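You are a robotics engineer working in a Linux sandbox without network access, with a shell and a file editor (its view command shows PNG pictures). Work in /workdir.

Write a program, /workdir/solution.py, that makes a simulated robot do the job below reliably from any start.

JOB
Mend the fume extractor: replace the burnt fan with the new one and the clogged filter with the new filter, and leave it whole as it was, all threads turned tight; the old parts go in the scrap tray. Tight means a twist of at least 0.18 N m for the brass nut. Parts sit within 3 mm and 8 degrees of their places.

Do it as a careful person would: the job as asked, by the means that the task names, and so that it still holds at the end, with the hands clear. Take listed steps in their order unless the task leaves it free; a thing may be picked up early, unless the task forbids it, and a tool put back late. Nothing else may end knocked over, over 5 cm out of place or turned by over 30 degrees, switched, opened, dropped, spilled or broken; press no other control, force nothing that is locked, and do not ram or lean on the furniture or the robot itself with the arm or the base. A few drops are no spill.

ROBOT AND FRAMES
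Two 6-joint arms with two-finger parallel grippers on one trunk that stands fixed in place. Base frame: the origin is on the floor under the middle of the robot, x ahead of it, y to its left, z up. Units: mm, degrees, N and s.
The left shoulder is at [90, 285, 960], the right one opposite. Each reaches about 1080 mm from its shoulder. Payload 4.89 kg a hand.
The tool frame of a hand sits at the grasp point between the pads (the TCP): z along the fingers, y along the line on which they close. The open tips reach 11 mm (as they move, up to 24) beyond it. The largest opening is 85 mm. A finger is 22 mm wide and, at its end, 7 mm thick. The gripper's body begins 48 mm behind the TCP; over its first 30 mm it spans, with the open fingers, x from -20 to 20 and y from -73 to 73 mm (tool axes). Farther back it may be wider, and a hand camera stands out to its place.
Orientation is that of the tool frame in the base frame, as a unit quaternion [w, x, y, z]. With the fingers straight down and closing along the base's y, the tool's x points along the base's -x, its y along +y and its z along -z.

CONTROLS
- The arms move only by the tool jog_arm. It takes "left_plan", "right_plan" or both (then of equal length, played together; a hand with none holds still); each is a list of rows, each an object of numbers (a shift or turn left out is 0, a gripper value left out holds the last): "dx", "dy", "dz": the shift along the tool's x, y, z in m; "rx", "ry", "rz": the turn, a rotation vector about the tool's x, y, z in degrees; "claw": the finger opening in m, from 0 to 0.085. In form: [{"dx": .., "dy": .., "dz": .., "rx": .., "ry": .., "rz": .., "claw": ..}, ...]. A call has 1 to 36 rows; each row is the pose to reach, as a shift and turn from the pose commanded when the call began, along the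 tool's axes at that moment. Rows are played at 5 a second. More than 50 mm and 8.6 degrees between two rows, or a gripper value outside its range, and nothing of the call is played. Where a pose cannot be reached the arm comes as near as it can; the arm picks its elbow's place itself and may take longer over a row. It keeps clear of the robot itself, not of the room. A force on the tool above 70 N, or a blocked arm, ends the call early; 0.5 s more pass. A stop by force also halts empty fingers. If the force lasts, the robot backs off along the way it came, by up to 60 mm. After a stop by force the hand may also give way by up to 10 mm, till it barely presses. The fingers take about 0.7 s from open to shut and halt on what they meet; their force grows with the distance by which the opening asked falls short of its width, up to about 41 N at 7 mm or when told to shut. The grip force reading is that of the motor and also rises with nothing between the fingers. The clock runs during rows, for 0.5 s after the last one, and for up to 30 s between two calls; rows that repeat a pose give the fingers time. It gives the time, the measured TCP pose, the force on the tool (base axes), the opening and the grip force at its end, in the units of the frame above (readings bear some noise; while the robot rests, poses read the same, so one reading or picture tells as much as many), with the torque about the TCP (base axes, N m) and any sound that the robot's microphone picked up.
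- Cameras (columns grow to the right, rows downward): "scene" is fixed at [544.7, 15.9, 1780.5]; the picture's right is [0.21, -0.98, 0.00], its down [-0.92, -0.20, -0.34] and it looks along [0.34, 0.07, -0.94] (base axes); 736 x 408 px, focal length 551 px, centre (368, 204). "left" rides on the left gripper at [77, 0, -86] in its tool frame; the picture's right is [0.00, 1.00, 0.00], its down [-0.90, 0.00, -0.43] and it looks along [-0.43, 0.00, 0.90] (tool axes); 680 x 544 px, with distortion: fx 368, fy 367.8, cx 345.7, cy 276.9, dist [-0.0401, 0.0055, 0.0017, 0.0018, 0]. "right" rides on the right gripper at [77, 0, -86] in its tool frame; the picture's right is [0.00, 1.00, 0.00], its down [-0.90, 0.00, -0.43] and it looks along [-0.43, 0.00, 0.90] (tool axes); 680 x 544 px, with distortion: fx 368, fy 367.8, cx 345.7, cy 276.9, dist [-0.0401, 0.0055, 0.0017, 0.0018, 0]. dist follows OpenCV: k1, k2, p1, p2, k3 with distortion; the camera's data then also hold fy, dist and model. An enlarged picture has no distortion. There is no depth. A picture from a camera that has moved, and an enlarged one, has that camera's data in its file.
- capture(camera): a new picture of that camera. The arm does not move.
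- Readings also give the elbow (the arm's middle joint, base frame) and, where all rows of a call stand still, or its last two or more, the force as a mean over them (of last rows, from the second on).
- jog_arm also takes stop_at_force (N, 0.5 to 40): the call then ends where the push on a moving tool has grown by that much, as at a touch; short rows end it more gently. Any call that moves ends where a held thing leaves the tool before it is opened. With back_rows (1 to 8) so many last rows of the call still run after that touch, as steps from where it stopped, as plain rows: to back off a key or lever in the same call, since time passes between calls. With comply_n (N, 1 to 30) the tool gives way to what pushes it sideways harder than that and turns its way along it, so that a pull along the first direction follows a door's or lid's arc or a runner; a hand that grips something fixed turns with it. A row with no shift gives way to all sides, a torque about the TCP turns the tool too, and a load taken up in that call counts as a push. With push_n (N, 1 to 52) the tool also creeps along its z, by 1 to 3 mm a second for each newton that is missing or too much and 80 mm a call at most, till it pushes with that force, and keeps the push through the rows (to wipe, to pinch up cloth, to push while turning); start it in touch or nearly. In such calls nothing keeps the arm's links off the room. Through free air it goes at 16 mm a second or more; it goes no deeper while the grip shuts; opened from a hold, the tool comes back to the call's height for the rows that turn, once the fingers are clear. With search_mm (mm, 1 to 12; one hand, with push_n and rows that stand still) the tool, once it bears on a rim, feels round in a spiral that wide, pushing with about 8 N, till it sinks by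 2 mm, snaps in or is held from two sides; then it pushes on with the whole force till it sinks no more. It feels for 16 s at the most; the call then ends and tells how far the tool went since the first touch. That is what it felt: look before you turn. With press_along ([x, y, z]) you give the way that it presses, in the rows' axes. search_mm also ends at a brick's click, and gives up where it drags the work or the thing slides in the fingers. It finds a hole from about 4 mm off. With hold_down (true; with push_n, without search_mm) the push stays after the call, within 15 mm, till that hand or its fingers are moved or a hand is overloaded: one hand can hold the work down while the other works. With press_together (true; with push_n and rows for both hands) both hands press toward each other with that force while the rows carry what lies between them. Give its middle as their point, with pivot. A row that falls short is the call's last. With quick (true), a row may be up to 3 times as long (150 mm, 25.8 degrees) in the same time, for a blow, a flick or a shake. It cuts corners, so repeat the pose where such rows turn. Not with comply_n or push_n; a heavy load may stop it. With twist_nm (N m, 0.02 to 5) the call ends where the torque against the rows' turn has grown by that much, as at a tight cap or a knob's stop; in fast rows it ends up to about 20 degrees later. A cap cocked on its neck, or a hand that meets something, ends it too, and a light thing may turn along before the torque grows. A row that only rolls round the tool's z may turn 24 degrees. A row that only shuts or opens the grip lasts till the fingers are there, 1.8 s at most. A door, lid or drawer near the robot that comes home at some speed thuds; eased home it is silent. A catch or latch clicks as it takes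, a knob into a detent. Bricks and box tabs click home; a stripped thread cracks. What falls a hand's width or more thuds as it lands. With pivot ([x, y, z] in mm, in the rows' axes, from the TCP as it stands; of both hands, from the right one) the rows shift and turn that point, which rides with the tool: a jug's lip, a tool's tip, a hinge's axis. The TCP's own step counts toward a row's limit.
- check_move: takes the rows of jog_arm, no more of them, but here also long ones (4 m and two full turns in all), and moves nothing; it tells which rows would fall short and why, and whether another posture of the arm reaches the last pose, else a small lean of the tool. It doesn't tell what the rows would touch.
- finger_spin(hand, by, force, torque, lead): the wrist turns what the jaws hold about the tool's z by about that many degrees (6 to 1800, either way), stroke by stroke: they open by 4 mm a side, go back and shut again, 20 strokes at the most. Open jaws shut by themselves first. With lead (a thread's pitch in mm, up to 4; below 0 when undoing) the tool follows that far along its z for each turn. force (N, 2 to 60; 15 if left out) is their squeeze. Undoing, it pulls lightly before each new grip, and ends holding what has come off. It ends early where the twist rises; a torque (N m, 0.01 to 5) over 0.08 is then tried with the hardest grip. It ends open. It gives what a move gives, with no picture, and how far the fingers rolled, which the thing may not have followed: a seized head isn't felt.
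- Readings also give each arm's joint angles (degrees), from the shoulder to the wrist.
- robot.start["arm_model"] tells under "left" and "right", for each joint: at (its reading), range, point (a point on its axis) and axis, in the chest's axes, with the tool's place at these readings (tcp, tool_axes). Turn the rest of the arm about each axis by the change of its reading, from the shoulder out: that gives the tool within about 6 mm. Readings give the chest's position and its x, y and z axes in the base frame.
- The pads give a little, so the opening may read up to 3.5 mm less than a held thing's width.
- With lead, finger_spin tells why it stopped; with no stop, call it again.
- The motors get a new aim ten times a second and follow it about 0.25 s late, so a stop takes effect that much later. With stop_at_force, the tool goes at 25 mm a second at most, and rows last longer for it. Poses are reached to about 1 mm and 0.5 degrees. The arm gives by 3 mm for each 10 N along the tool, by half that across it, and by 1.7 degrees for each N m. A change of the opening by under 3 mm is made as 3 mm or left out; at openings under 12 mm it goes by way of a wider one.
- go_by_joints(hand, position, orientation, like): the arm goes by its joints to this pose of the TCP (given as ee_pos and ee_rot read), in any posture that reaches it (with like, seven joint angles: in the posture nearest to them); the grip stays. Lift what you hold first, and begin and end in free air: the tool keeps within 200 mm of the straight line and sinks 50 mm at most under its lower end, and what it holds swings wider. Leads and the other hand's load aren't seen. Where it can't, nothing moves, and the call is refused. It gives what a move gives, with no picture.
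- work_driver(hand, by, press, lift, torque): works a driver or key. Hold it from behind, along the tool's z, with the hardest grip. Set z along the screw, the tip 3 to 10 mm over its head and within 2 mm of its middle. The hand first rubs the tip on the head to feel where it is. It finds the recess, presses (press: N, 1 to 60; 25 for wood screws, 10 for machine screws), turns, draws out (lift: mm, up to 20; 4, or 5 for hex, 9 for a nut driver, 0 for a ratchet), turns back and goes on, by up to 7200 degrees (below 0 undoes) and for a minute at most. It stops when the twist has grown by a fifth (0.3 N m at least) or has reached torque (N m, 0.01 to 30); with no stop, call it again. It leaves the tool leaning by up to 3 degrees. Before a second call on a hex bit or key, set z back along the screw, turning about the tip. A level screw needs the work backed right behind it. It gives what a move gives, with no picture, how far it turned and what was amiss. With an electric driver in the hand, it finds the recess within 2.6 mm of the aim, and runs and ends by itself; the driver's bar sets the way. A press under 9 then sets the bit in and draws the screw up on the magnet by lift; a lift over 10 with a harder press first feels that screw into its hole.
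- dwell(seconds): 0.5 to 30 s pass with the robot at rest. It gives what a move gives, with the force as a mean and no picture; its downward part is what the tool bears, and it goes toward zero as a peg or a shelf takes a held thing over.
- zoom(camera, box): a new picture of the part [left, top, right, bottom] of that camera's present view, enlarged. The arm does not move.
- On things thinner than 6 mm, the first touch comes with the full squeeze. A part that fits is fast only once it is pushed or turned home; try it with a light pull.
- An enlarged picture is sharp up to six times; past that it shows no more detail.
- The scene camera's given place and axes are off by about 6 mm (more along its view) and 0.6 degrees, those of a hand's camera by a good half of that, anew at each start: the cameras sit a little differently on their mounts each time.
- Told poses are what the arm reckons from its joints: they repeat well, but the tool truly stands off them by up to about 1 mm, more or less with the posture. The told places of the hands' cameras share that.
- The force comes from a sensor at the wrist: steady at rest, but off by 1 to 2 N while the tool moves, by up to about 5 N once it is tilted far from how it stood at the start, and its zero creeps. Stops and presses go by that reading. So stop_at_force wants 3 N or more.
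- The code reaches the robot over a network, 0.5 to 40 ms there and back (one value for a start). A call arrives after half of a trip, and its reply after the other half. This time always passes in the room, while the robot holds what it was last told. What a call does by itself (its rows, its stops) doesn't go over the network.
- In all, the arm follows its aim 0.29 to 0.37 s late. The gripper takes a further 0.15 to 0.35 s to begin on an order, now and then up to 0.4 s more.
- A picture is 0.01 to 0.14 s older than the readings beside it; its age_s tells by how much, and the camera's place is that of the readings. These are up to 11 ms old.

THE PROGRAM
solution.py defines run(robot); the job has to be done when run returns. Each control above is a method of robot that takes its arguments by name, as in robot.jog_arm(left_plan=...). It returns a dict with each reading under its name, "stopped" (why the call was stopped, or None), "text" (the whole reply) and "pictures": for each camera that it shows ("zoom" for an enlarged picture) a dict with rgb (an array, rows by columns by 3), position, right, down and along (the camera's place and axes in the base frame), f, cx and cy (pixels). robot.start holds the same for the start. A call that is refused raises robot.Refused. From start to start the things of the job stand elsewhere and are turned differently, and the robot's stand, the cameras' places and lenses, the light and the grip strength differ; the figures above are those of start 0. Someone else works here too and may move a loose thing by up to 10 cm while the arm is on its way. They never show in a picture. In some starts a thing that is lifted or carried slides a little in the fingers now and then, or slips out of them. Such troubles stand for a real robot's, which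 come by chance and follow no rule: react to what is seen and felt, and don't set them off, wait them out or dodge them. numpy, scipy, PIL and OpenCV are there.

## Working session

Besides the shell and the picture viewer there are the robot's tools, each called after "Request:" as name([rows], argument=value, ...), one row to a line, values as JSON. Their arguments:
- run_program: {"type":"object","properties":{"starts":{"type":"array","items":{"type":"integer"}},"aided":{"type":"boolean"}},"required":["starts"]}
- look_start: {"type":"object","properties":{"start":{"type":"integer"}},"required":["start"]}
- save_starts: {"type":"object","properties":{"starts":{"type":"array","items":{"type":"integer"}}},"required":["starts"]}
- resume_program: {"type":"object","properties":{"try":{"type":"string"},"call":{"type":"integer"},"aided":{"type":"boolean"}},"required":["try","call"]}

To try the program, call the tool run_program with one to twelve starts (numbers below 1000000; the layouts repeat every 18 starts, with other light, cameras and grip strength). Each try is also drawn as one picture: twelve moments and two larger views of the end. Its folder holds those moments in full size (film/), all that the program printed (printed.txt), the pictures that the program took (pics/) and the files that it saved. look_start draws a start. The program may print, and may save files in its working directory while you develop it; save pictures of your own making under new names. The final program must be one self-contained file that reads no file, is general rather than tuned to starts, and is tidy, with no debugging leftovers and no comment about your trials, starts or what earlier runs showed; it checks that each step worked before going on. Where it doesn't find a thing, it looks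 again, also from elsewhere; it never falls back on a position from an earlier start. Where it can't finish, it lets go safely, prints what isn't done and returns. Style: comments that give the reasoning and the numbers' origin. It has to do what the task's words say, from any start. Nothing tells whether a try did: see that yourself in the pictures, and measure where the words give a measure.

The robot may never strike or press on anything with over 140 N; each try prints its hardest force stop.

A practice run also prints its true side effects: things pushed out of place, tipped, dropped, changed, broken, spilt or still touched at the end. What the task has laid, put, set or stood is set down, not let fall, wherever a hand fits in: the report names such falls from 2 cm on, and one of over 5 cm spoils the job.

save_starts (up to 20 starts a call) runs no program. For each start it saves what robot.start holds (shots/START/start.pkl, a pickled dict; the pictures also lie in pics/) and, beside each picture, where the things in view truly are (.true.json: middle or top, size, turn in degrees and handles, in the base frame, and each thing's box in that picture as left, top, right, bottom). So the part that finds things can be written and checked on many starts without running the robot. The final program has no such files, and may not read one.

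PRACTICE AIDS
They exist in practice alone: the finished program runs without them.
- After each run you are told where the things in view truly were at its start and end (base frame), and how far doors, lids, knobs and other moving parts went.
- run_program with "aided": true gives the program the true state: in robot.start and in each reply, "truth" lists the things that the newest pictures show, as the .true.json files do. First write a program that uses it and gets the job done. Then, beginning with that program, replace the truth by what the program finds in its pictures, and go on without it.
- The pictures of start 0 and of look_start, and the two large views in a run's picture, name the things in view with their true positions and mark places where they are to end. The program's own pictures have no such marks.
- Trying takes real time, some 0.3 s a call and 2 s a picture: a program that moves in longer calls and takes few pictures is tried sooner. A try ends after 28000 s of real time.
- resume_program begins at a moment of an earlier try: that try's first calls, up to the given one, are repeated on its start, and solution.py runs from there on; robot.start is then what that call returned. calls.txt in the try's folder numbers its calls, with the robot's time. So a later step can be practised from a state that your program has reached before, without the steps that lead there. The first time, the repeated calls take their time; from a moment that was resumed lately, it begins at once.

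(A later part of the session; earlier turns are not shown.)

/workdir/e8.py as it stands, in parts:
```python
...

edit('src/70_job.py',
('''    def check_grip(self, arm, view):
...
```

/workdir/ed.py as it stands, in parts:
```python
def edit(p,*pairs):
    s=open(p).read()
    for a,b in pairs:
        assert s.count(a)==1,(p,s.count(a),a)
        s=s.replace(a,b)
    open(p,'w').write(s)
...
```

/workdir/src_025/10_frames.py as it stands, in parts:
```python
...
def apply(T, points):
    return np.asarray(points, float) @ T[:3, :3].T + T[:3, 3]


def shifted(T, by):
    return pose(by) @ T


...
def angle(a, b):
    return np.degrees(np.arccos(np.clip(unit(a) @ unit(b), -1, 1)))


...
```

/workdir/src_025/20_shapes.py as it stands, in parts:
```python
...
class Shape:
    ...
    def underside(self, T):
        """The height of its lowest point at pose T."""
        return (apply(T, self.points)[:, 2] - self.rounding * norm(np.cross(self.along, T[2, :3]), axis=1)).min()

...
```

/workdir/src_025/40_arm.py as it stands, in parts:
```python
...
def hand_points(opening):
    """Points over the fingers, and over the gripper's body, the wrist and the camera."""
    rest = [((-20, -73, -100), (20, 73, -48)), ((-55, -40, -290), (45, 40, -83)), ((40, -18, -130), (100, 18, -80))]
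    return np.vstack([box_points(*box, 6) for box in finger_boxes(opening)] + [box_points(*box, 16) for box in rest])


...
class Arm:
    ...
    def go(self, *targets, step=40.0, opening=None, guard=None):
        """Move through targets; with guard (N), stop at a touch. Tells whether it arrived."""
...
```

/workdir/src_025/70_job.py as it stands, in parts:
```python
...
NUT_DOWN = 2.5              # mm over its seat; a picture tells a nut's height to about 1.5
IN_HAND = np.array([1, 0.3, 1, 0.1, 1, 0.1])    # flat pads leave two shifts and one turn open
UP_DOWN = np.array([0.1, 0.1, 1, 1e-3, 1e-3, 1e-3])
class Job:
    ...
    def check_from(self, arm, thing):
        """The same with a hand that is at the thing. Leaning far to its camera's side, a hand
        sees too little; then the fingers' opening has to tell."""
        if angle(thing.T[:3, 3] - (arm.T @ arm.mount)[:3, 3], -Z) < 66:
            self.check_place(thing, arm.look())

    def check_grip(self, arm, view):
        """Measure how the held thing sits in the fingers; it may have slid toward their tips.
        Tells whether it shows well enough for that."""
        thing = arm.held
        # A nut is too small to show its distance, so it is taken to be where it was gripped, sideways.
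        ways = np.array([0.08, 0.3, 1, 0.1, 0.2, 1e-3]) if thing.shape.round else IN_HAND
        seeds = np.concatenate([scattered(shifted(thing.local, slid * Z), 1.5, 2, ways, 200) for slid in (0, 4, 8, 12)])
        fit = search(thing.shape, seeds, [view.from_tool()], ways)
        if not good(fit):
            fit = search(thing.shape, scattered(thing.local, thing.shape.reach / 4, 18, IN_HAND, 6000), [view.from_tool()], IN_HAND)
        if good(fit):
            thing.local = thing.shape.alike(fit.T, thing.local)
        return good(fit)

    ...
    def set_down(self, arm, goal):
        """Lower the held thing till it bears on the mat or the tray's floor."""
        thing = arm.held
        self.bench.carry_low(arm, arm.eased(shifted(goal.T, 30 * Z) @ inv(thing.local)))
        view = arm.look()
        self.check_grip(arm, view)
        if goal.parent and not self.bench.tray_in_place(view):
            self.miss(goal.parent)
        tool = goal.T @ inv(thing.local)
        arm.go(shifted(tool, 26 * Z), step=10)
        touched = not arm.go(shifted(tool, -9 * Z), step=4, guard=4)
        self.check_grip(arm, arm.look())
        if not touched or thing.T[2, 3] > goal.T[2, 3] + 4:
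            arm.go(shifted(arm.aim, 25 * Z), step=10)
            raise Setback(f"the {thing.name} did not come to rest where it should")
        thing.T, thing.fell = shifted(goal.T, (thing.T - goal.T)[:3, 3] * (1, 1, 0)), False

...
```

```bash
cd /workdir && n=$(grep -n '!!!!!' runs/026_start1010/log.txt | head -1 | cut -d: -f1); sed -n "$((n-22)),$((n+8))p" runs/026_start1010/log.txt | cut -c1-200; echo; n=$(grep -n '!!!!!' runs/026_start1011/log.txt | head -1 | cut -d: -f1); sed -n "$((n-8)),$((n+1))p" runs/026_start1011/log.txt | cut -c1-200
```

```text
   #83 confirm blue 50 [756.9 250.8 771.6] y-90.2 t179.6 s0.84 n188 c0.92 q0.70  | from [764.3 243.6 741.4]
   HUNTED #83 new fan [756.9 250.8 771.6] y-90.2 t180.0 TRUE [([757.0, 250.0, 772.0], -90.0, 180)]
===== park ['new fan'] 18:45:24 cpu 68
  plan new fan cost 59.3 left 62 lean 55 6.0s
   #84 track blue 50 [797.2 281.6 771.6] y-91.0 t180.0 s0.91 n79 c1.00 q0.78  | from [756.9 250.8 771.6]
   #85 track blue 50 [797.2 281.8 771.4] y-90.9 t179.6 s0.91 n79 c1.00 q0.78  | from [797.2 281.6 771.6]
  plan new fan cost 61.2 left 62 lean 35 7.6s
   #86 track blue 50 [797.1 282.  771.6] y-91.0 t180.0 s0.76 n85 c1.00 q0.73  | from [797.2 281.6 771.6]
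   #87 track blue 50 [797.1 282.3 771.4] y-91.3 t179.7 s0.78 n87 c1.00 q0.75  | from [797.1 282.  771.6]
338s l creep [796.7 271.2 815.2] w 62.0 F [-0.6, 0.1, -0.9] G 0.1  
340s l creep [797.2 271.  799.8] w 62.0 F [-0.4, -0.1, -0.4] G 0.1  
341s l creep [797.1 271.  793.3] w 62.0 F [-0.5, 0.5, -1.1] G 0.1  
343s l creep [797.1 270.9 789.3] w 62.0 F [-0.5, 0.1, -1.1] G 0.0  
344s l straddle [797.  270.9 787.5] w 62.0 F [-0.6, -0.2, -0.7] G 0.1  
346s l grip [797.1 270.9 787.5] w 50.0 F [-0.4, 0.0, -0.5] G 32.6  
348s l lift [797.1 270.8 801.9] w 50.0 F [-0.3, 0.0, -1.8] G 32.8  
   #88 check_grip blue 50 [ 1.  -0.4 30.2] y-4.4 t52.5 s0.98 n45 c1.00 q0.77  | from [ 0.1  0.1 19.3]
   #89 check_grip blue 50 [-3.2 -1.9 39.4] y-4.0 t53.9 s0.93 n50 c0.33 q0.87  | from [ 1.  -0.4 30.2]
357s l set_down [758.7 116.4 848.5] w 50.0 F [-0.9, -0.1, -1.7] G 32.3  
361s l set_down [758.6 116.2 813.6] w 50.0 F [-1.0, 0.2, -0.8] G 32.3  
   #90 check_grip blue 50 [-3.6 -0.2 40.1] y-5.1 t53.7 s0.98 n54 c0.65 q0.91  | from [-3.2 -1.9 39.4]
363s l set_down [759.  116.4 838.3] w 50.0 F [-1.5, 0.0, -1.5] G 32.5  
!!!!! Trying again: the new fan did not come to rest where it should.
375s l unload [797.2 271.2 787.4] w 50.0 F [-1.2, -0.6, 0.3] G 32.7 stopped in row 18 (left hand): the force on the tool changed 
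376s l grip [797.2 271.2 787.4] w 60.0 F [-0.9, -0.5, -1.1] G 0.0  
378s l release [797.1 271.1 812.2] w 60.0 F [-0.7, -0.2, -1.2] G 0.1  
   #91 spot blue 50 [964.9 267.  756.3] y80.1 t61.2 s0.73 n47 c0.97 q0.61  | from [787.9 283.  778.3]
   #92 confirm blue 50 [952.7 239.9 748.1] y106.5 t102.3 s0.55 n49 c0.96 q0.47  | from [964.9 267.  756.3]
   #93 confirm blue 50 [957.6 240.5 746.4] y90.2 t95.5 s0.63 n69 c0.92 q0.53  | from [965.5 242.9 759.5]
   #94 confirm blue 50 [964.1 232.1 722.4] y97.4 t160.6 s0.40 n67 c0.99 q0.26 BAD | from [971.6 234.5 745.3]
   #95 spot blue 50 [799.9 291.7 792.8] y-179.5 t79.1 s0.77 n49 c1.00 q0.56  | from [786.5 290.5 790.7]

518s r creep [706.3 -63.1 790.7] w 38.4 F [-0.2, -0.5, 1.8] G 0.1  
519s r straddle [706.4 -63.  789.5] w 38.4 F [-0.5, 0.0, 2.1] G 0.1  
   #90 track yellow 26 [706.8 -77.4 774.6] y0.7 t90.0 s0.71 n51 c0.74 q0.53  | from [706.7 -77.4 774.6]
   #91 track yellow 26 [706.9 -77.2 776.5] y1.3 t88.2 s0.85 n61 c0.75 q0.64  | from [706.8 -77.4 774.6]
521s r grip [706.4 -63.  789.4] w 26.0 F [-0.9, 0.0, 2.0] G 42.6  
523s r lift [706.8 -62.7 804.1] w 26.0 F [-0.6, 0.3, 0.6] G 42.8  
   #92 check_grip yellow 26 [13.  -4.4  7.1] y-81.6 t54.1 s0.82 n36 c0.87 q0.65 BAD | from [-0.3 -0.2 20.6]
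   #93 check_grip yellow 26 [ 1.   3.  21.9] y-81.1 t55.2 s0.83 n43 c1.00 q0.75  | from [-0.3 -0.2 20.6]
!!!!! Trying again: the first nut cannot be put anywhere as it is held.
532s r unload [707.3 -62.9 789.7] w 26.0 F [-1.0, 0.3, 2.5] G 43.1 stopped in row 18 (right hand): the force on the tool change 
```

```bash
cd /workdir && cat js.py; python js.py 026_start1010 88 89 && cp view/a.png view/b.png && python js.py 026_start1011 91 93
```

```text
import sys,cv2,numpy as np,glob
# js.py run n1 n2 ... -> view/a.png
run=glob.glob('runs/'+sys.argv[1]+'*')[0]
ims=[cv2.imread(f'{run}/s{int(n):03d}.jpg') for n in sys.argv[2:]]
tiles=[]
for n,im in zip(sys.argv[2:],ims):
    for k in range(0,im.shape[1]-100,680):
        t=np.zeros((544,680,3),'u1'); p=im[:,k:k+680]; t[:p.shape[0],:p.shape[1]]=p
        cv2.putText(t,n,(5,25),0,.8,(0,255,255),2); tiles.append(t)
c=2 if len(tiles)<=4 else 3
while len(tiles)%c and len(tiles)>1: tiles.append(np.zeros_like(tiles[0]))
c=min(c,len(tiles))
cv2.imwrite('view/a.png',np.vstack([np.hstack(tiles[i:i+c]) for i in range(0,len(tiles),c)]))
```

View /workdir/view/b.png

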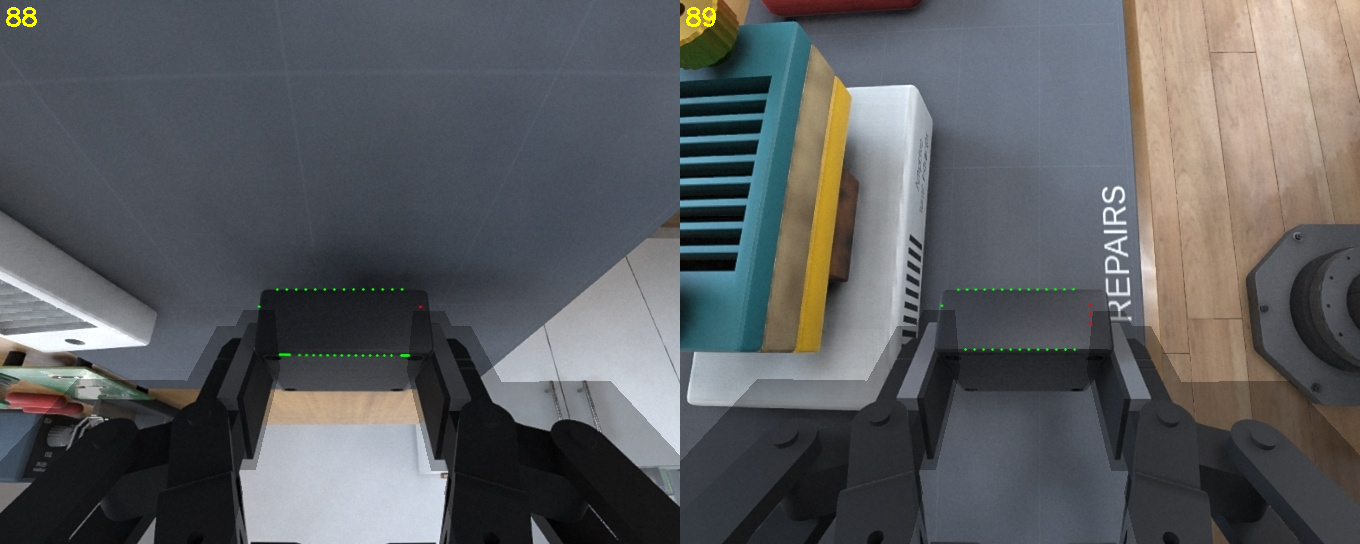

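View /workdir/view/a.png

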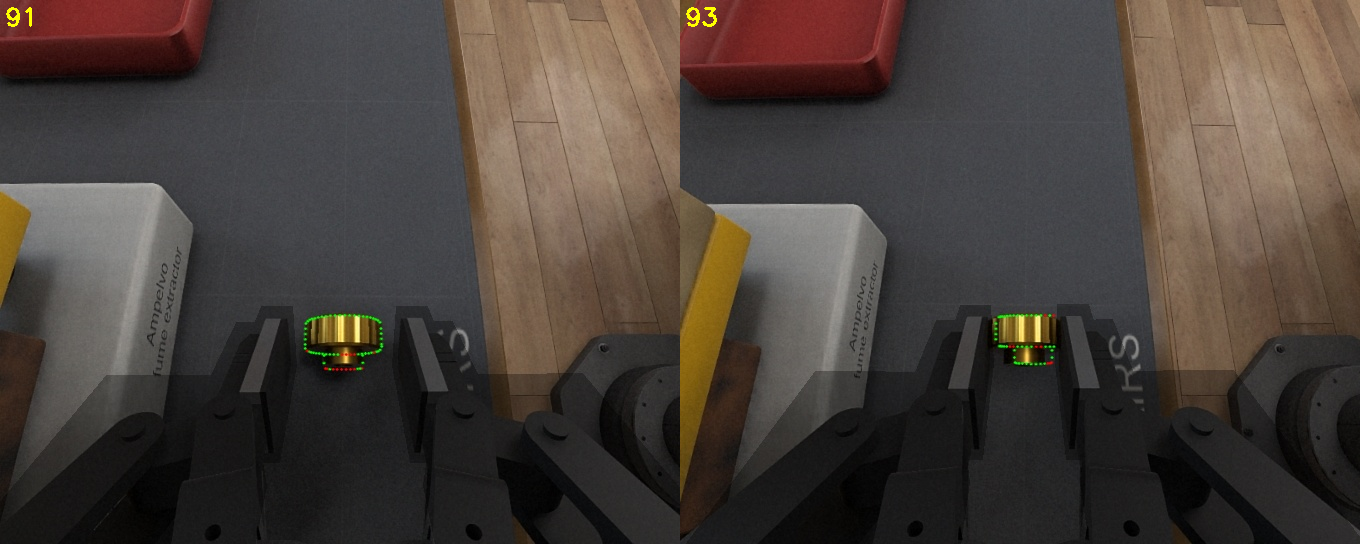

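```bash
cd /workdir && python - <<'E'
from ed import *
edit('src/70_job.py',
("""        thing = arm.held
        # A nut is too small""","""        thing = arm.held
        if angle(thing.local[:3, 2], arm.mount[:3, 3] - thing.local[:3, 3]) > GRAZING:
            return False
        # A nut is too small"""),
("""[:3, 3], -Z) < 66:""","""[:3, 3], -Z) < GRAZING:"""),
("""IN_HAND = np""","""GRAZING = 66                # degrees off a face's normal, from where its edges run together in a picture
IN_HAND = np"""),
("""        touched = not arm.go(shifted(tool, -9 * Z), step=4, guard=4)
""","""        # Whatever the picture said, the touch comes before the finger tips are 6 mm too deep.
        tips = apply(tool, hand_points(round(arm.opening)))[:, 2].min() - thing.shape.underside(goal.T)
        touched = not arm.go(shifted(tool, -(6 + max(tips, 3)) * Z), step=4, guard=4)
"""))
E
./build.sh dbg.py inj.py
```

```text
2037 solution.py
```

Request:
run_program(starts=[1008,1009,1013,1014,1017,1020], aided=true)

```text
start 1008: the program ran to its end; ended at 1660 s after 535 calls; force stops 0; side effects: none; picture: runs/027_start1008/film.png
truly, at the start (base frame, mm): new fan middle [777.0, 346.0, 772.0], turned -139.0 degrees; fan duct middle [867.0, 50.0, 825.0], turned -90.0 degrees; new filter middle [899.0, 231.0, 770.0], turned -99.0 degrees; intake grille middle [867.0, 50.0, 853.0], turned -90.0 degrees; brass nut middle [867.0, 95.0, 866.0], turned -90.0 degrees; brass nut middle [867.0, 5.0, 866.0], turned -90.0 degrees; burnt fan middle [867.0, 50.0, 808.0], turned -90.0 degrees; clogged filter middle [867.0, 50.0, 840.0], turned -90.0 degrees; scrap top [887.0, -220.0, 766.0], turned -90.0 degrees
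truly, at the end (base frame, mm): new fan middle [866.0, 49.0, 808.0], turned 180.0 degrees; fan duct middle [866.0, 49.0, 825.0], turned -91.0 degrees; new filter middle [865.0, 49.0, 840.0], turned -91.0 degrees; intake grille middle [865.0, 49.0, 853.0], turned -91.0 degrees; brass nut middle [866.0, 94.0, 866.0], turned 8.0 degrees; brass nut middle [865.0, 4.0, 866.0], turned 14.0 degrees; burnt fan middle [886.0, -153.0, 776.0], turned -90.0 degrees; clogged filter middle [887.0, -254.0, 774.0], turned -90.0 degrees; scrap top [887.0, -220.0, 766.0], turned -90.0 degrees; blue press top middle [831.0, -443.0, 850.0], turned to 0.0 degrees (shut 0.0, open 20.0); gel bottle cap middle [831.0, -443.0, 836.0], turned 154.0 degrees
truly, parts that move: blue press top turns from 0 (shut) to 20 (open) degrees: 0 at the start, 0 to 0 on the way, 0 at the end
Trying again: the first nut slipped out of the fingers.
Trying again: the second nut slipped out of the fingers.
Trying again: the grille slipped out of the fingers.
Trying again: the burnt fan slipped out of the fingers.
Trying again: the duct slipped out of the fingers.
Trying again: the grille slipped out of the fingers.
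The extractor is mended.

start 1009: the program ran to its end; ended at 1670 s after 554 calls; force stops 0; side effects: none; picture: runs/027_start1009/film.png
truly, at the start (base frame, mm): new fan middle [706.0, 200.0, 772.0], turned -132.0 degrees; fan duct middle [817.0, -50.0, 825.0], turned -90.0 degrees; new filter middle [827.0, 155.0, 770.0], turned 122.0 degrees; intake grille middle [817.0, -50.0, 853.0], turned -90.0 degrees; brass nut middle [817.0, -5.0, 866.0], turned -90.0 degrees; brass nut middle [817.0, -95.0, 866.0], turned -90.0 degrees; burnt fan middle [817.0, -50.0, 808.0], turned -90.0 degrees; clogged filter middle [817.0, -50.0, 840.0], turned -90.0 degrees; scrap top [837.0, -320.0, 766.0], turned -90.0 degrees; blue press top middle [781.0, -543.0, 850.0], turned to 0.0 degrees (shut 0.0, open 20.0); gel bottle cap middle [781.0, -543.0, 836.0], turned 154.0 degrees; scrap tray middle [837.0, -320.0, 774.0], turned -90.0 degrees; hand gel bottle middle [781.0, -543.0, 794.0], turned 154.0 degrees; extractor case middle [817.0, -50.0, 816.0], turned -90.0 degrees; project board middle [782.0, -50.0, 756.0], turned -90.0 degrees
truly, at the end (base frame, mm): new fan middle [817.0, -51.0, 808.0], turned -90.0 degrees; fan duct middle [817.0, -51.0, 825.0], turned -90.0 degrees; new filter middle [817.0, -51.0, 840.0], turned 90.0 degrees; intake grille middle [817.0, -51.0, 853.0], turned -90.0 degrees; brass nut middle [817.0, -6.0, 866.0], turned -87.0 degrees; brass nut middle [816.0, -96.0, 866.0], turned -32.0 degrees; burnt fan middle [834.0, -253.0, 776.0], turned -90.0 degrees; clogged filter middle [837.0, -356.0, 774.0], turned -90.0 degrees; scrap top [837.0, -320.0, 766.0], turned -90.0 degrees; blue press top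 middle [781.0, -543.0, 850.0], turned to 0.0 degrees (shut 0.0, open 20.0); gel bottle cap middle [781.0, -543.0, 836.0], turned 154.0 degrees; hand gel bottle middle [781.0, -543.0, 794.0], turned 154.0 degrees
truly, parts that move: blue press top turns from 0 (shut) to 20 (open) degrees: 0 at the start, 0 to 0 on the way, 0 at the end
Trying again: the first nut slipped out of the fingers.
Trying again: the duct slipped out of the fingers.
Trying again: the duct slipped out of the fingers.
Trying again: the burnt fan slipped out of the fingers.
Trying again: the burnt fan slipped out of the fingers.
The extractor is mended.

start 1013: the program ran to its end; ended at 1671 s after 536 calls; force stops 0; side effects: none; picture: runs/027_start1013/film.png
truly, at the start (base frame, mm): new fan middle [616.0, 80.0, 772.0], turned 22.0 degrees; fan duct middle [717.0, 0.0, 825.0], turned -90.0 degrees; new filter middle [613.0, 246.0, 770.0], turned 124.0 degrees; intake grille middle [717.0, 0.0, 853.0], turned -90.0 degrees; brass nut middle [717.0, 45.0, 866.0], turned -90.0 degrees; brass nut middle [717.0, -45.0, 866.0], turned -90.0 degrees; burnt fan middle [717.0, 0.0, 808.0], turned -90.0 degrees; clogged filter middle [717.0, 0.0, 840.0], turned -90.0 degrees; scrap top [737.0, -270.0, 766.0], turned -90.0 degrees; rechargeable battery middle [837.0, 251.0, 778.0], turned 21.0 degrees; rechargeable battery middle [837.0, 215.0, 778.0], turned 58.0 degrees; rechargeable battery middle [837.0, 179.0, 778.0], turned 95.0 degrees; extractor case middle [717.0, 0.0, 816.0], turned -90.0 degrees; blue press top middle [681.0, -493.0, 850.0], turned to 0.0 degrees (shut 0.0, open 20.0); project board middle [682.0, 0.0, 756.0], turned -90.0 degrees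; gel bottle cap middle [681.0, -493.0, 836.0], turned 154.0 degrees
truly, at the end (base frame, mm): new fan middle [717.0, 0.0, 808.0], turned 0.0 degrees; fan duct middle [718.0, 0.0, 825.0], turned -90.0 degrees; new filter middle [717.0, 0.0, 840.0], turned 90.0 degrees; intake grille middle [717.0, -1.0, 853.0], turned -90.0 degrees; brass nut middle [717.0, 44.0, 866.0], turned -94.0 degrees; brass nut middle [717.0, -46.0, 866.0], turned -78.0 degrees; burnt fan middle [736.0, -337.0, 776.0], turned -91.0 degrees; clogged filter middle [738.0, -235.0, 774.0], turned -91.0 degrees; scrap top [737.0, -270.0, 766.0], turned -90.0 degrees; blue press top middle [681.0, -493.0, 850.0], turned to 0.0 degrees (shut 0.0, open 20.0); gel bottle cap middle [681.0, -493.0, 836.0], turned 154.0 degrees; hand gel bottle middle [681.0, -493.0, 794.0], turned 154.0 degrees
truly, parts that move: blue press top turns from 0 (shut) to 20 (open) degrees: 0 at the start, 0 to 0 on the way, 0 at the end
Trying again: the first nut slipped out of the fingers.
Trying again: the duct slipped out of the fingers.
Trying again: the burnt fan slipped out of the fingers.
Trying again: the new fan is not where it was.
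Trying again: the new filter slipped out of the fingers.
Trying again: the grille slipped out of the fingers.
Trying again: the second nut slipped out of the fingers.
The extractor is mended.

start 1014: the program ran to its end; ended at 1235 s after 413 calls; force stops 0; side effects: none; picture: runs/027_start1014/film.png
truly, at the start (base frame, mm): new fan middle [551.0, -93.0, 772.0], turned 2.0 degrees; fan duct middle [667.0, -100.0, 825.0], turned -90.0 degrees; new filter middle [579.0, 83.0, 770.0], turned -97.0 degrees; intake grille middle [667.0, -100.0, 853.0], turned -90.0 degrees; brass nut middle [667.0, -55.0, 866.0], turned -90.0 degrees; brass nut middle [667.0, -145.0, 866.0], turned -90.0 degrees; burnt fan middle [667.0, -100.0, 808.0], turned -90.0 degrees; clogged filter middle [667.0, -100.0, 840.0], turned -90.0 degrees; scrap top [687.0, -370.0, 766.0], turned -90.0 degrees; blue press top middle [631.0, -593.0, 850.0], turned to 0.0 degrees (shut 0.0, open 20.0); gel bottle cap middle [631.0, -593.0, 836.0], turned 154.0 degrees; hand gel bottle middle [631.0, -593.0, 794.0], turned 154.0 degrees; scrap tray middle [687.0, -370.0, 774.0], turned -90.0 degrees; extractor case middle [667.0, -100.0, 816.0], turned -90.0 degrees; rechargeable battery middle [787.0, 79.0, 778.0], turned 95.0 degrees; rechargeable battery middle [787.0, 115.0, 778.0], turned 58.0 degrees
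truly, at the end (base frame, mm): new fan middle [551.0, -93.0, 772.0], turned 2.0 degrees; fan duct middle [675.0, 57.0, 780.0], turned -90.0 degrees; new filter middle [579.0, 83.0, 770.0], turned -97.0 degrees; intake grille middle [562.0, -265.0, 767.0], turned -90.0 degrees; brass nut middle [668.0, -220.0, 769.0], turned 63.0 degrees; burnt fan middle [667.0, -101.0, 808.0], turned -90.0 degrees; clogged filter middle [688.0, -334.0, 774.0], turned -90.0 degrees; scrap top [687.0, -370.0, 766.0], turned -90.0 degrees; blue press top middle [631.0, -593.0, 850.0], turned to 0.0 degrees (shut 0.0, open 20.0); gel bottle cap middle [631.0, -593.0, 836.0], turned 154.0 degrees; hand gel bottle middle [631.0, -593.0, 794.0], turned 154.0 degrees; scrap tray middle [687.0, -370.0, 774.0], turned -90.0 degrees
truly, parts that move: blue press top turns from 0 (shut) to 20 (open) degrees: 0 at the start, 0 to 0 on the way, 0 at the end; battery charger lid turns from 0 (shut) to 125 (open) degrees: -0 at the start, -0 to -0 on the way, -0 at the end; test button slides from 0 (shut) to 2 (open) mm: -0 at the start, -0 to -0 on the way, -0 at the end; battery tester lid turns from 0 (shut) to 125 (open) degrees: -0 at the start, -0 to -0 on the way, -0 at the end; heat dial turns from -135 (shut) to 135 (open) degrees: -135 at the start, -135 to -135 on the way, -135 at the end; soldering station button slides from 0 (shut) to 2 (open) mm: -0 at the start, -0 to -0 on the way, -0 at the end
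Trying again: the second nut slipped out of the fingers.
Trying again: the clogged filter slipped out of the fingers.
Trying again: the duct slipped out of the fingers.
Trying again: the duct slipped out of the fingers.
Stopped, since the first nut is nowhere to be seen. Not done: take off the duct, scrap the burnt fan, put on the new fan, put on the duct, put on the new filter, put on the grille, screw on the first nut, screw on the second nut, check the scrap tray, clear the hands.

start 1017: the program ran to its end; ended at 1450 s after 448 calls; force stops 0; side effects: none; picture: runs/027_start1017/film.png
truly, at the start (base frame, mm): new fan middle [922.0, 199.0, 769.0], turned -30.0 degrees; fan duct middle [817.0, 100.0, 825.0], turned -90.0 degrees; new filter middle [841.0, 425.0, 770.0], turned -114.0 degrees; intake grille middle [817.0, 100.0, 853.0], turned -90.0 degrees; brass nut middle [817.0, 145.0, 866.0], turned -90.0 degrees; brass nut middle [817.0, 55.0, 866.0], turned -90.0 degrees; clogged filter middle [817.0, 100.0, 840.0], turned -90.0 degrees; scrap top [837.0, -170.0, 766.0], turned -90.0 degrees; blue press top middle [781.0, -393.0, 850.0], turned to 0.0 degrees (shut 0.0, open 20.0); scrap tray middle [837.0, -170.0, 774.0], turned -90.0 degrees; gel bottle cap middle [781.0, -393.0, 836.0], turned 154.0 degrees
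truly, at the end (base frame, mm): new fan middle [957.0, 153.0, 760.0], turned -31.0 degrees; fan duct middle [817.0, 100.0, 825.0], turned -90.0 degrees; new filter middle [841.0, 425.0, 770.0], turned -114.0 degrees; intake grille middle [817.0, 100.0, 853.0], turned -90.0 degrees; brass nut middle [817.0, 235.0, 769.0], turned 39.0 degrees; brass nut middle [708.0, -99.0, 769.0], turned 138.0 degrees; clogged filter middle [817.0, 100.0, 840.0], turned -90.0 degrees; scrap top [837.0, -170.0, 766.0], turned -90.0 degrees; blue press top middle [781.0, -393.0, 850.0], turned to 0.0 degrees (shut 0.0, open 20.0); gel bottle cap middle [781.0, -393.0, 836.0], turned 154.0 degrees; hand gel bottle middle [781.0, -393.0, 794.0], turned 154.0 degrees
truly, parts that move: blue press top turns from 0 (shut) to 20 (open) degrees: 0 at the start, 0 to 0 on the way, 0 at the end; test button slides from 0 (shut) to 2 (open) mm: -0 at the start, -0 to -0 on the way, -0 at the end
Trying again: the first nut slipped out of the fingers.
Trying again: the second nut slipped out of the fingers.
Trying again: the second nut is not where it was.
Trying again: no grip on the second nut was free.
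Trying again: no grip on the second nut was free.
Trying again: the second nut is not where it was.
Trying again: the second nut is not where it was.
Trying again: the second nut cannot be put anywhere as it is held.
Trying again: the second nut slipped out of the fingers.
Trying again: no grip on the second nut was free.
Trying again: no grip on the second nut was free.
Trying again: no grip on the second nut was free.
Trying again: no grip on the second nut was free.
Stopped, since it went wrong twelve times. Not done: take off the second nut, take off the grille, scrap the clogged filter, take off the duct, scrap the burnt fan, put on the new fan, put on the duct, put on the new filter, put on the grille, screw on the first nut, screw on the second nut, check the scrap tray, clear the hands.

start 1020: the program ran to its end; ended at 1213 s after 453 calls; force stops 0; side effects: none; picture: runs/027_start1020/film.png
truly, at the start (base frame, mm): new fan middle [866.0, -6.0, 771.0], turned -128.0 degrees; fan duct middle [767.0, -100.0, 825.0], turned -90.0 degrees; new filter middle [788.0, 181.0, 770.0], turned 101.0 degrees; intake grille middle [767.0, -100.0, 853.0], turned -90.0 degrees; brass nut middle [767.0, -55.0, 866.0], turned -90.0 degrees; brass nut middle [767.0, -145.0, 866.0], turned -90.0 degrees; burnt fan middle [767.0, -100.0, 808.0], turned -90.0 degrees; clogged filter middle [767.0, -100.0, 840.0], turned -90.0 degrees; scrap top [787.0, -370.0, 766.0], turned -90.0 degrees; blue press top middle [731.0, -593.0, 850.0], turned to 0.0 degrees (shut 0.0, open 20.0); gel bottle cap middle [731.0, -593.0, 836.0], turned 154.0 degrees; scrap tray middle [787.0, -370.0, 774.0], turned -90.0 degrees; hand gel bottle middle [731.0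, -593.0, 794.0], turned 154.0 degrees; rechargeable battery middle [887.0, 151.0, 778.0], turned 21.0 degrees; rechargeable battery middle [887.0, 115.0, 778.0], turned 58.0 degrees
truly, at the end (base frame, mm): new fan middle [767.0, -101.0, 808.0], turned 180.0 degrees; fan duct middle [767.0, -100.0, 825.0], turned -90.0 degrees; new filter middle [767.0, -100.0, 840.0], turned 90.0 degrees; intake grille middle [673.0, 192.0, 767.0], turned 90.0 degrees; brass nut middle [767.0, 35.0, 769.0], turned -12.0 degrees; brass nut middle [767.0, -221.0, 769.0], turned 37.0 degrees; burnt fan middle [787.0, -438.0, 776.0], turned -90.0 degrees; clogged filter middle [787.0, -334.0, 774.0], turned -90.0 degrees; scrap top [787.0, -370.0, 766.0], turned -90.0 degrees; gel bottle cap middle [731.0, -593.0, 836.0], turned 154.0 degrees; hand gel bottle middle [731.0, -593.0, 794.0], turned 154.0 degrees
truly, parts that move: blue press top turns from 0 (shut) to 20 (open) degrees: 0 at the start, 0 to 0 on the way, 0 at the end; test button slides from 0 (shut) to 2 (open) mm: -0 at the start, -0 to -0 on the way, -0 at the end; battery charger lid turns from 0 (shut) to 125 (open) degrees: -0 at the start, -0 to -0 on the way, -0 at the end
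Trying again: the first nut slipped out of the fingers.
Trying again: the clogged filter slipped out of the fingers.
Trying again: the burnt fan slipped out of the fingers.
Trying again: the duct slipped out of the fingers.
Trying again: the new filter slipped out of the fingers.
Trying again: the case is not where it was.
Stopped, since the extractor is nowhere to be seen. Not done: put on the grille, screw on the first nut, screw on the second nut, check the scrap tray, clear the hands.
```

```bash
cd /workdir; for s in 1014 1017 1020; do echo "== $s"; grep -E '=====|!!!!!|HUNTED|PUSH|plan|>>>>>' runs/027_start$s/log.txt | cut -c1-170 | tail -n $([ $s = 1017 ] && echo 44 || echo 12); done
```

```text
== 1014
  plan clogged filter cost 22.5 right 68 lean 5 3.7s
===== park ['duct'] 19:22:24 cpu 78
  plan duct cost 7.9 right 68 lean 0 0.2s
>>>>> drop duct [667.7 -87.9 894.8] y90.0 t0.1
!!!!! Trying again: the duct slipped out of the fingers.
   HUNTED #127 duct [667.4 -99.7 825.2] y89.9 t0.0 TRUE [([667.0, -100.0, 825.0], -90.0, 0)]
  plan duct cost 8.6 right 68 lean 0 0.1s
>>>>> drop duct [677.1  67.4 811.7] y89.7 t0.1
!!!!! Trying again: the duct slipped out of the fingers.
   HUNTED #135 duct [675.4  56.7 779.7] y90.0 t11.1 TRUE [([675.0, 57.0, 780.0], -90.0, 11)]
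   HUNTED #280 first nut LOST TRUE [([668.0, -220.0, 769.0], 63.0, 0)]
!!!!! Stopped, since the first nut is nowhere to be seen. Not done: take off the duct, scrap the burnt fan, put on the new fan, put on the duct, put on the new filter, pu
== 1017
   HUNTED #83 second nut [841.1   3.2 769. ] y39.3 t180.0 TRUE [([842.0, 3.0, 769.0], 164.0, 180)]
  plan second nut cost 90.0 right 38 lean 55 4.2s
!!!!! Trying again: the second nut is not where it was.
   HUNTED #93 second nut [841.4   3.  768.8] y-21.4 t180.0 TRUE [([842.0, 3.0, 769.0], 164.0, 180)]
  plan second nut cost inf None None None 5.0s
  PUSH second nut cost -41.9 left [807.7   2.3 792.9] y-90.0 t180.0 [65.  0.  0.] 0.8s
!!!!! Trying again: no grip on the second nut was free.
   HUNTED #111 second nut [858.8   3.3 768.6] y-104.4 t180.0 TRUE [([859.0, 3.0, 769.0], 165.0, 180)]
  plan second nut cost inf None None None 5.4s
  PUSH second nut cost -55.5 right [886.3  19.2 788.3] y-60.0 t180.0 [-56.3 -32.5   0. ] 0.8s
!!!!! Trying again: no grip on the second nut was free.
   HUNTED #129 second nut [833.9 -11.2 769. ] y26.4 t180.0 TRUE [([834.0, -11.0, 769.0], 165.0, 180)]
  plan second nut cost 77.4 left 38 lean 45 7.9s
!!!!! Trying again: the second nut is not where it was.
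   HUNTED #148 second nut [833.6 -11.5 769.7] y51.3 t180.0 TRUE [([834.0, -11.0, 769.0], 165.0, 180)]
  plan second nut cost 76.1 right 38 lean 45 7.2s
!!!!! Trying again: the second nut is not where it was.
   HUNTED #167 second nut [833.3 -11.  769.6] y72.7 t180.0 TRUE [([834.0, -11.0, 769.0], 165.0, 180)]
  plan second nut cost 79.3 right 38 lean 45 9.9s
   HUNTED #189 second nut [722.3 -96.5 773.6] y1.5 t90.0 TRUE [([723.0, -96.0, 775.0], -179.0, 90)]
  plan second nut cost 64.0 right 38 lean 35 7.1s
!!!!! Trying again: the second nut cannot be put anywhere as it is held.
>>>>> drop second nut [721.8 -95.8 770. ] y0.8 t89.8
!!!!! Trying again: the second nut slipped out of the fingers.
   HUNTED #199 second nut [ 724.1 -121.2  768.8] y-17.8 t180.0 TRUE [([725.0, -121.0, 769.0], 139.0, 180)]
   HUNTED #219 second nut [ 724.1 -120.7  767.7] y161.3 t180.0 TRUE [([725.0, -121.0, 769.0], 139.0, 180)]
  plan second nut cost inf None None None 6.3s
  PUSH second nut cost -60.0 left [ 752.7 -137.2  787.5] y60.0 t180.0 [-56.3  32.5   0. ] 0.2s
!!!!! Trying again: no grip on the second nut was free.
   HUNTED #235 second nut [ 697.2 -105.   768.6] y66.7 t180.0 TRUE [([698.0, -105.0, 769.0], 138.0, 180)]
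  plan second nut cost inf None None None 10.8s
  PUSH second nut cost -60.0 left [673.7 -82.6 788.4] y45.0 t180.0 [ 46. -46.   0.] 0.3s
!!!!! Trying again: no grip on the second nut was free.
   HUNTED #255 second nut [644.6 132.9 796.5] y90.7 t97.4 TRUE []
   HUNTED #274 first nut [816.3 234.4 768.5] y65.2 t0.0 TRUE [([817.0, 235.0, 769.0], 39.0, 0)]
   HUNTED #287 second nut [ 700.3 -107.6  768.6] y140.2 t180.0 TRUE [([701.0, -107.0, 769.0], 139.0, 180)]
  plan second nut cost inf None None None 11.2s
  PUSH second nut cost -60.0 left [ 683.8 -136.2  788.4] y150.0 t180.0 [32.5 56.3  0. ] 0.3s
!!!!! Trying again: no grip on the second nut was free.
   HUNTED #294 second nut [ 703.6 -102.6  768.5] y-170.6 t180.0 TRUE [([704.0, -102.0, 769.0], 138.0, 180)]
  plan second nut cost inf None None None 13.4s
  PUSH second nut cost -60.0 right [ 680.3 -127.4  790.4] y-45.0 t180.0 [46. 46.  0.] 0.3s
!!!!! Trying again: no grip on the second nut was free.
!!!!! Stopped, since it went wrong twelve times. Not done: take off the second nut, take off the grille, scrap the clogged filter, take off the duct, scrap the burnt fan,
== 1020
!!!!! Trying again: the duct slipped out of the fingers.
   HUNTED #160 duct [766.9 -99.9 825.8] y89.1 t0.0 TRUE [([767.0, -100.0, 825.0], -91.0, 0)]
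===== fit ['new filter'] 19:24:02 cpu 111
  plan new filter cost 2.0 left 68 lean 0 0.2s
>>>>> drop new filter [766.2 -99.4 882.2] y-90.1 t0.1
!!!!! Trying again: the new filter slipped out of the fingers.
   HUNTED #175 new filter [ 767.4 -100.   840.1] y-90.6 t0.0 TRUE [([767.0, -100.0, 840.0], 90.0, 0)]
===== fit ['grille'] 19:24:46 cpu 123
  plan grille cost 1.6 left 68 lean 0 0.1s
!!!!! Trying again: the case is not where it was.
   HUNTED #207 case LOST TRUE []
!!!!! Stopped, since the extractor is nowhere to be seen. Not done: put on the grille, screw on the first nut, screw on the second nut, check the scrap tray, clear the ha
```

View /workdir/runs/027_start1014/film.png

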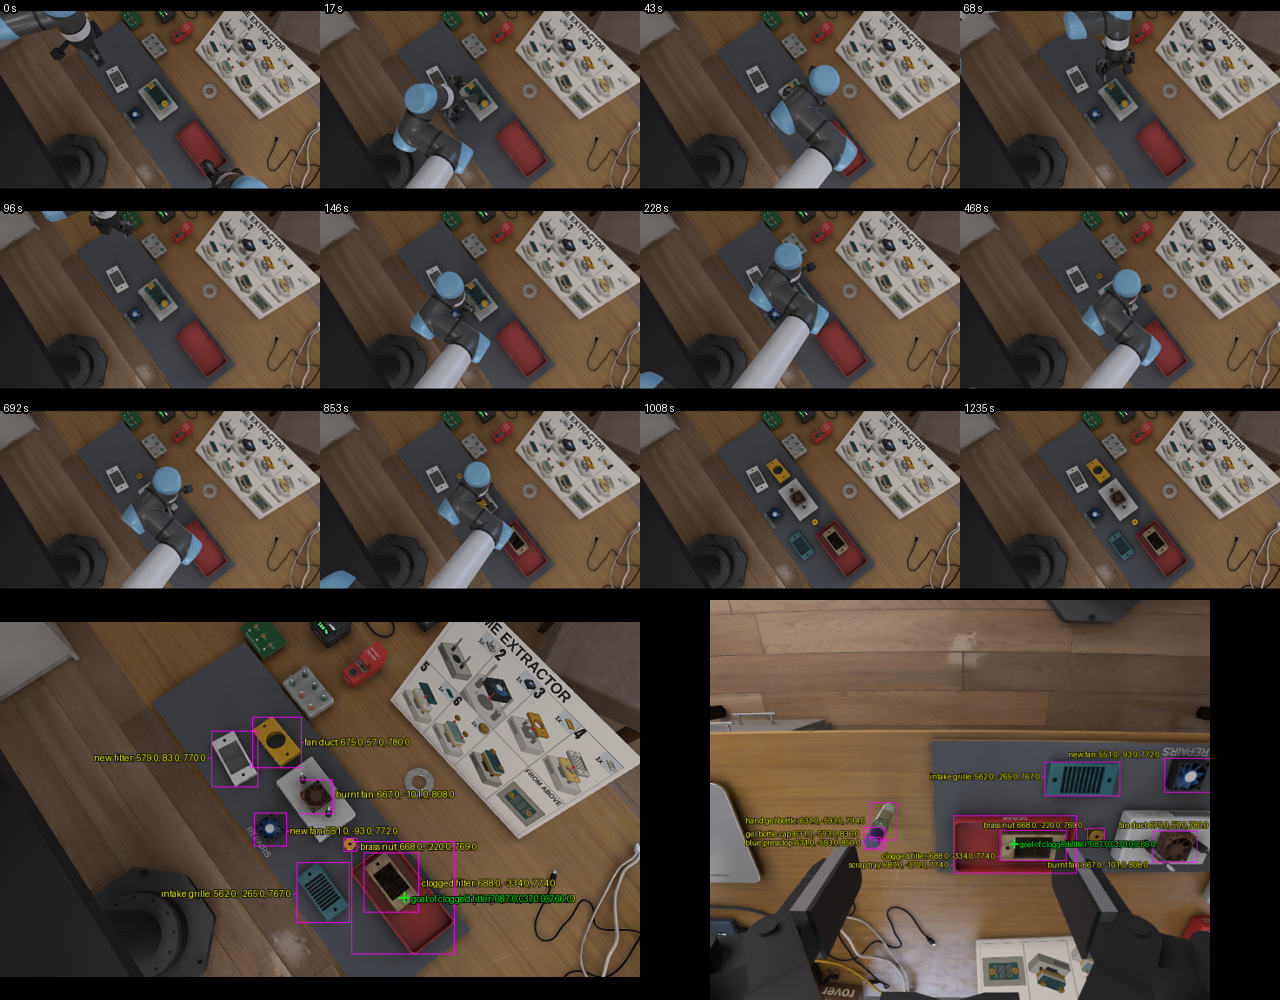

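```bash
cd /workdir && n=$(grep -n "fit \['grille" runs/027_start1020/log.txt | head -1 | cut -d: -f1); sed -n "$((n-6)),\$p" runs/027_start1020/log.txt | grep -v -E 'creep' | cut -c1-150 | head -42
```

```text
   #171 confirm white 112 [ 759.2 -152.7  788.6] y-179.7 t5.2 s0.30 n72 c0.79 q0.23 BAD | from [ 759.4 -151.5  789.9]
   #172 spot white 112 [767.  -99.7 840.5] y-90.5 t0.3 s0.93 n169 c1.00 q0.88  | from [765.5 -99.8 871.4]
   #173 spot white 112 [ 803.1 -111.   791.4] y62.8 t86.0 s0.91 n73 c1.00 q0.55  | from [ 809.6 -116.4  818.5]
   #174 spot white 112 [767.  -99.7 840.6] y89.6 t0.2 s0.93 n170 c1.00 q0.89  | from [ 759.  -103.2  810.7]
   #175 confirm white 112 [ 767.5 -100.   840.1] y89.4 t0.9 s0.87 n316 c1.00 q0.81  | from [767.  -99.7 840.6]
   HUNTED #175 new filter [ 767.4 -100.   840.1] y-90.6 t0.0 TRUE [([767.0, -100.0, 840.0], 90.0, 0)]
===== fit ['grille'] 19:24:46 cpu 123
  plan grille cost 1.6 left 68 lean 0 0.1s
   #176 track teal 112 [678.2  80.2 767.5] y89.7 t0.0 s0.97 n177 c0.99 q0.89  | from [678.3  80.  767.5]
   #177 track teal 112 [678.2  80.2 767.5] y89.7 t0.1 s0.97 n176 c0.99 q0.89  | from [678.2  80.2 767.5]
1069s l straddle [678.6  79.6 784.7] w 68.0 F [0.1, -0.7, 0.0] G 0.1  
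   #178 track teal 112 [678.1  80.  767.5] y89.7 t0.0 s0.97 n176 c0.99 q0.87  | from [678.2  80.2 767.5]
   #179 track teal 112 [678.1  80.1 767.6] y89.7 t0.1 s0.97 n177 c0.99 q0.87  | from [678.1  80.  767.5]
1072s l grip [678.6  79.6 784.9] w 55.9 F [0.5, -0.5, 0.1] G 31.6  
1074s l lift [678.2  79.9 799.6] w 55.9 F [0.5, -0.7, -0.9] G 31.6  
   #180 check_grip teal 112 [ 0.5 -0.  17.3] y0.1 t179.8 s0.95 n156 c1.00 q0.83  | from [ 0.5 -0.5 17.4]
   #181 check_grip teal 112 [ 0.4 -0.  17.4] y0.1 t179.8 s0.94 n154 c0.98 q0.82  | from [ 0.5 -0.  17.3]
   #182 track_by_top white 112 [762.6 -77.2 840.1] y-90.2 t0.0 s0.52 n31 c1.00 q0.34 BAD | from [ 767.4 -100.   840.1]
   #183 track white 160 [ 766.7 -100.7  780.5] y89.8 t0.0 s1.00 n48 c1.00 q1.00  | from [ 766.8 -100.3  780.5]
1090s l fit_on [ 767.1 -101.7  871.2] w 55.9 F [-0.1, 0.2, 7.6] G 31.5  
   #184 check_grip teal 112 [ 0.3 -0.  17.5] y0.2 t179.9 s0.85 n140 c0.97 q0.77  | from [ 0.4 -0.  17.4]
   #185 track_by_top white 112 [762.7 -77.6 840.1] y-90.2 t0.0 s0.67 n42 c0.81 q0.57  | from [ 767.3 -100.3  840.1]
1094s l lift [ 767.1 -101.8  895.6] w 55.9 F [0.7, -0.6, -1.1] G 31.8  
   #186 check_grip teal 112 [ 0.4 -0.  17.4] y0.2 t179.8 s0.91 n150 c0.97 q0.79  | from [ 0.3 -0.  17.5]
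   #187 check_grip teal 112 [ 0.4  0.  17.4] y0.2 t179.8 s0.87 n143 c1.00 q0.76  | from [ 0.4 -0.  17.4]
   #188 track_by_top white 112 [758.3 -73.1 840.1] y-90.3 t0.0 s0.53 n16 c0.72 q0.33 BAD | from [762.7 -77.6 840.1]
   #189 track white 160 [767.4 -92.5 780.5] y90.4 t0.0 s0.59 n30 c0.78 q0.36 BAD | from [762.1 -77.9 780.5]
!!!!! Trying again: the case is not where it was.
   #190 spot white 112 [ 714.5 -264.   856.3] y169.6 t0.0 s0.59 n66 c0.32 q0.49 BAD | from [759.6 -73.2 841.5]
   #191 spot white 112 [ 968.1 -244.   849.7] y-89.6 t0.0 s0.62 n35 c1.00 q0.29 BAD | from [ 726.9 -195.   841.5]
   #192 spot white 112 [845.9 113.5 816.4] y-90.3 t0.0 s0.60 n47 c0.83 q0.50  | from [ 644.1 -260.1  841.5]
   #193 spot white 112 [1290.7  -75.6  841.3] y-28.1 t0.0 s0.92 n55 c0.94 q0.76  | from [856.5 176.7 841.5]
   #194 spot white 112 [ 954.9 -122.8  858. ] y-91.4 t0.0 s0.49 n44 c1.00 q0.27 BAD | from [ 984.1 -269.6  841.5]
   #195 spot white 112 [763.6 -96.5 844.8] y-90.5 t0.0 s1.00 n44 c1.00 q0.97  | from [729.5 -38.8 841.5]
   #196 spot white 112 [753.5 -84.4 804.2] y-111.4 t0.0 s0.41 n47 c0.70 q0.24 BAD | from [ 736.9 -183.   845.8]
   #197 spot white 112 [ 767.4 -100.4  841.3] y-90.7 t0.0 s0.91 n84 c0.84 q0.89  | from [ 626.2 -139.5  841.5]
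   #198 spot white 112 [744.9 -97.8 817.8] y-102.5 t0.0 s0.37 n42 c0.63 q0.20 BAD | from [765.2 -94.1 842.3]
   #199 spot white 112 [646.7 657.  850.1] y179.8 t0.0 s0.73 n47 c1.00 q0.44  | from [858.9 182.9 841.5]
   #200 spot white 112 [1226.5 -644.   847. ] y147.1 t0.0 s0.72 n23 c1.00 q0.68 BAD | from [ 790.3 -364.9  841.5]
   #201 spot white 112 [766.7 -99.9 840.9] y89.5 t0.0 s0.95 n105 c0.87 q0.91  | from [751.1 -61.9 841.5]
   #202 spot white 112 [ 745.9 -105.6  821.3] y-90.3 t0.0 s0.50 n55 c0.70 q0.37 BAD | from [ 754.3 -161.3  841.9]
   #203 spot white 112 [1180.8  143.8  835.6] y-90.0 t0.0 s0.45 n51 c0.85 q0.43 BAD | from [777.8 -21.6 841.5]
```

```bash
cd /workdir && python js.py 027_start1020 182 185 196 197
```

```text
(no output)
```

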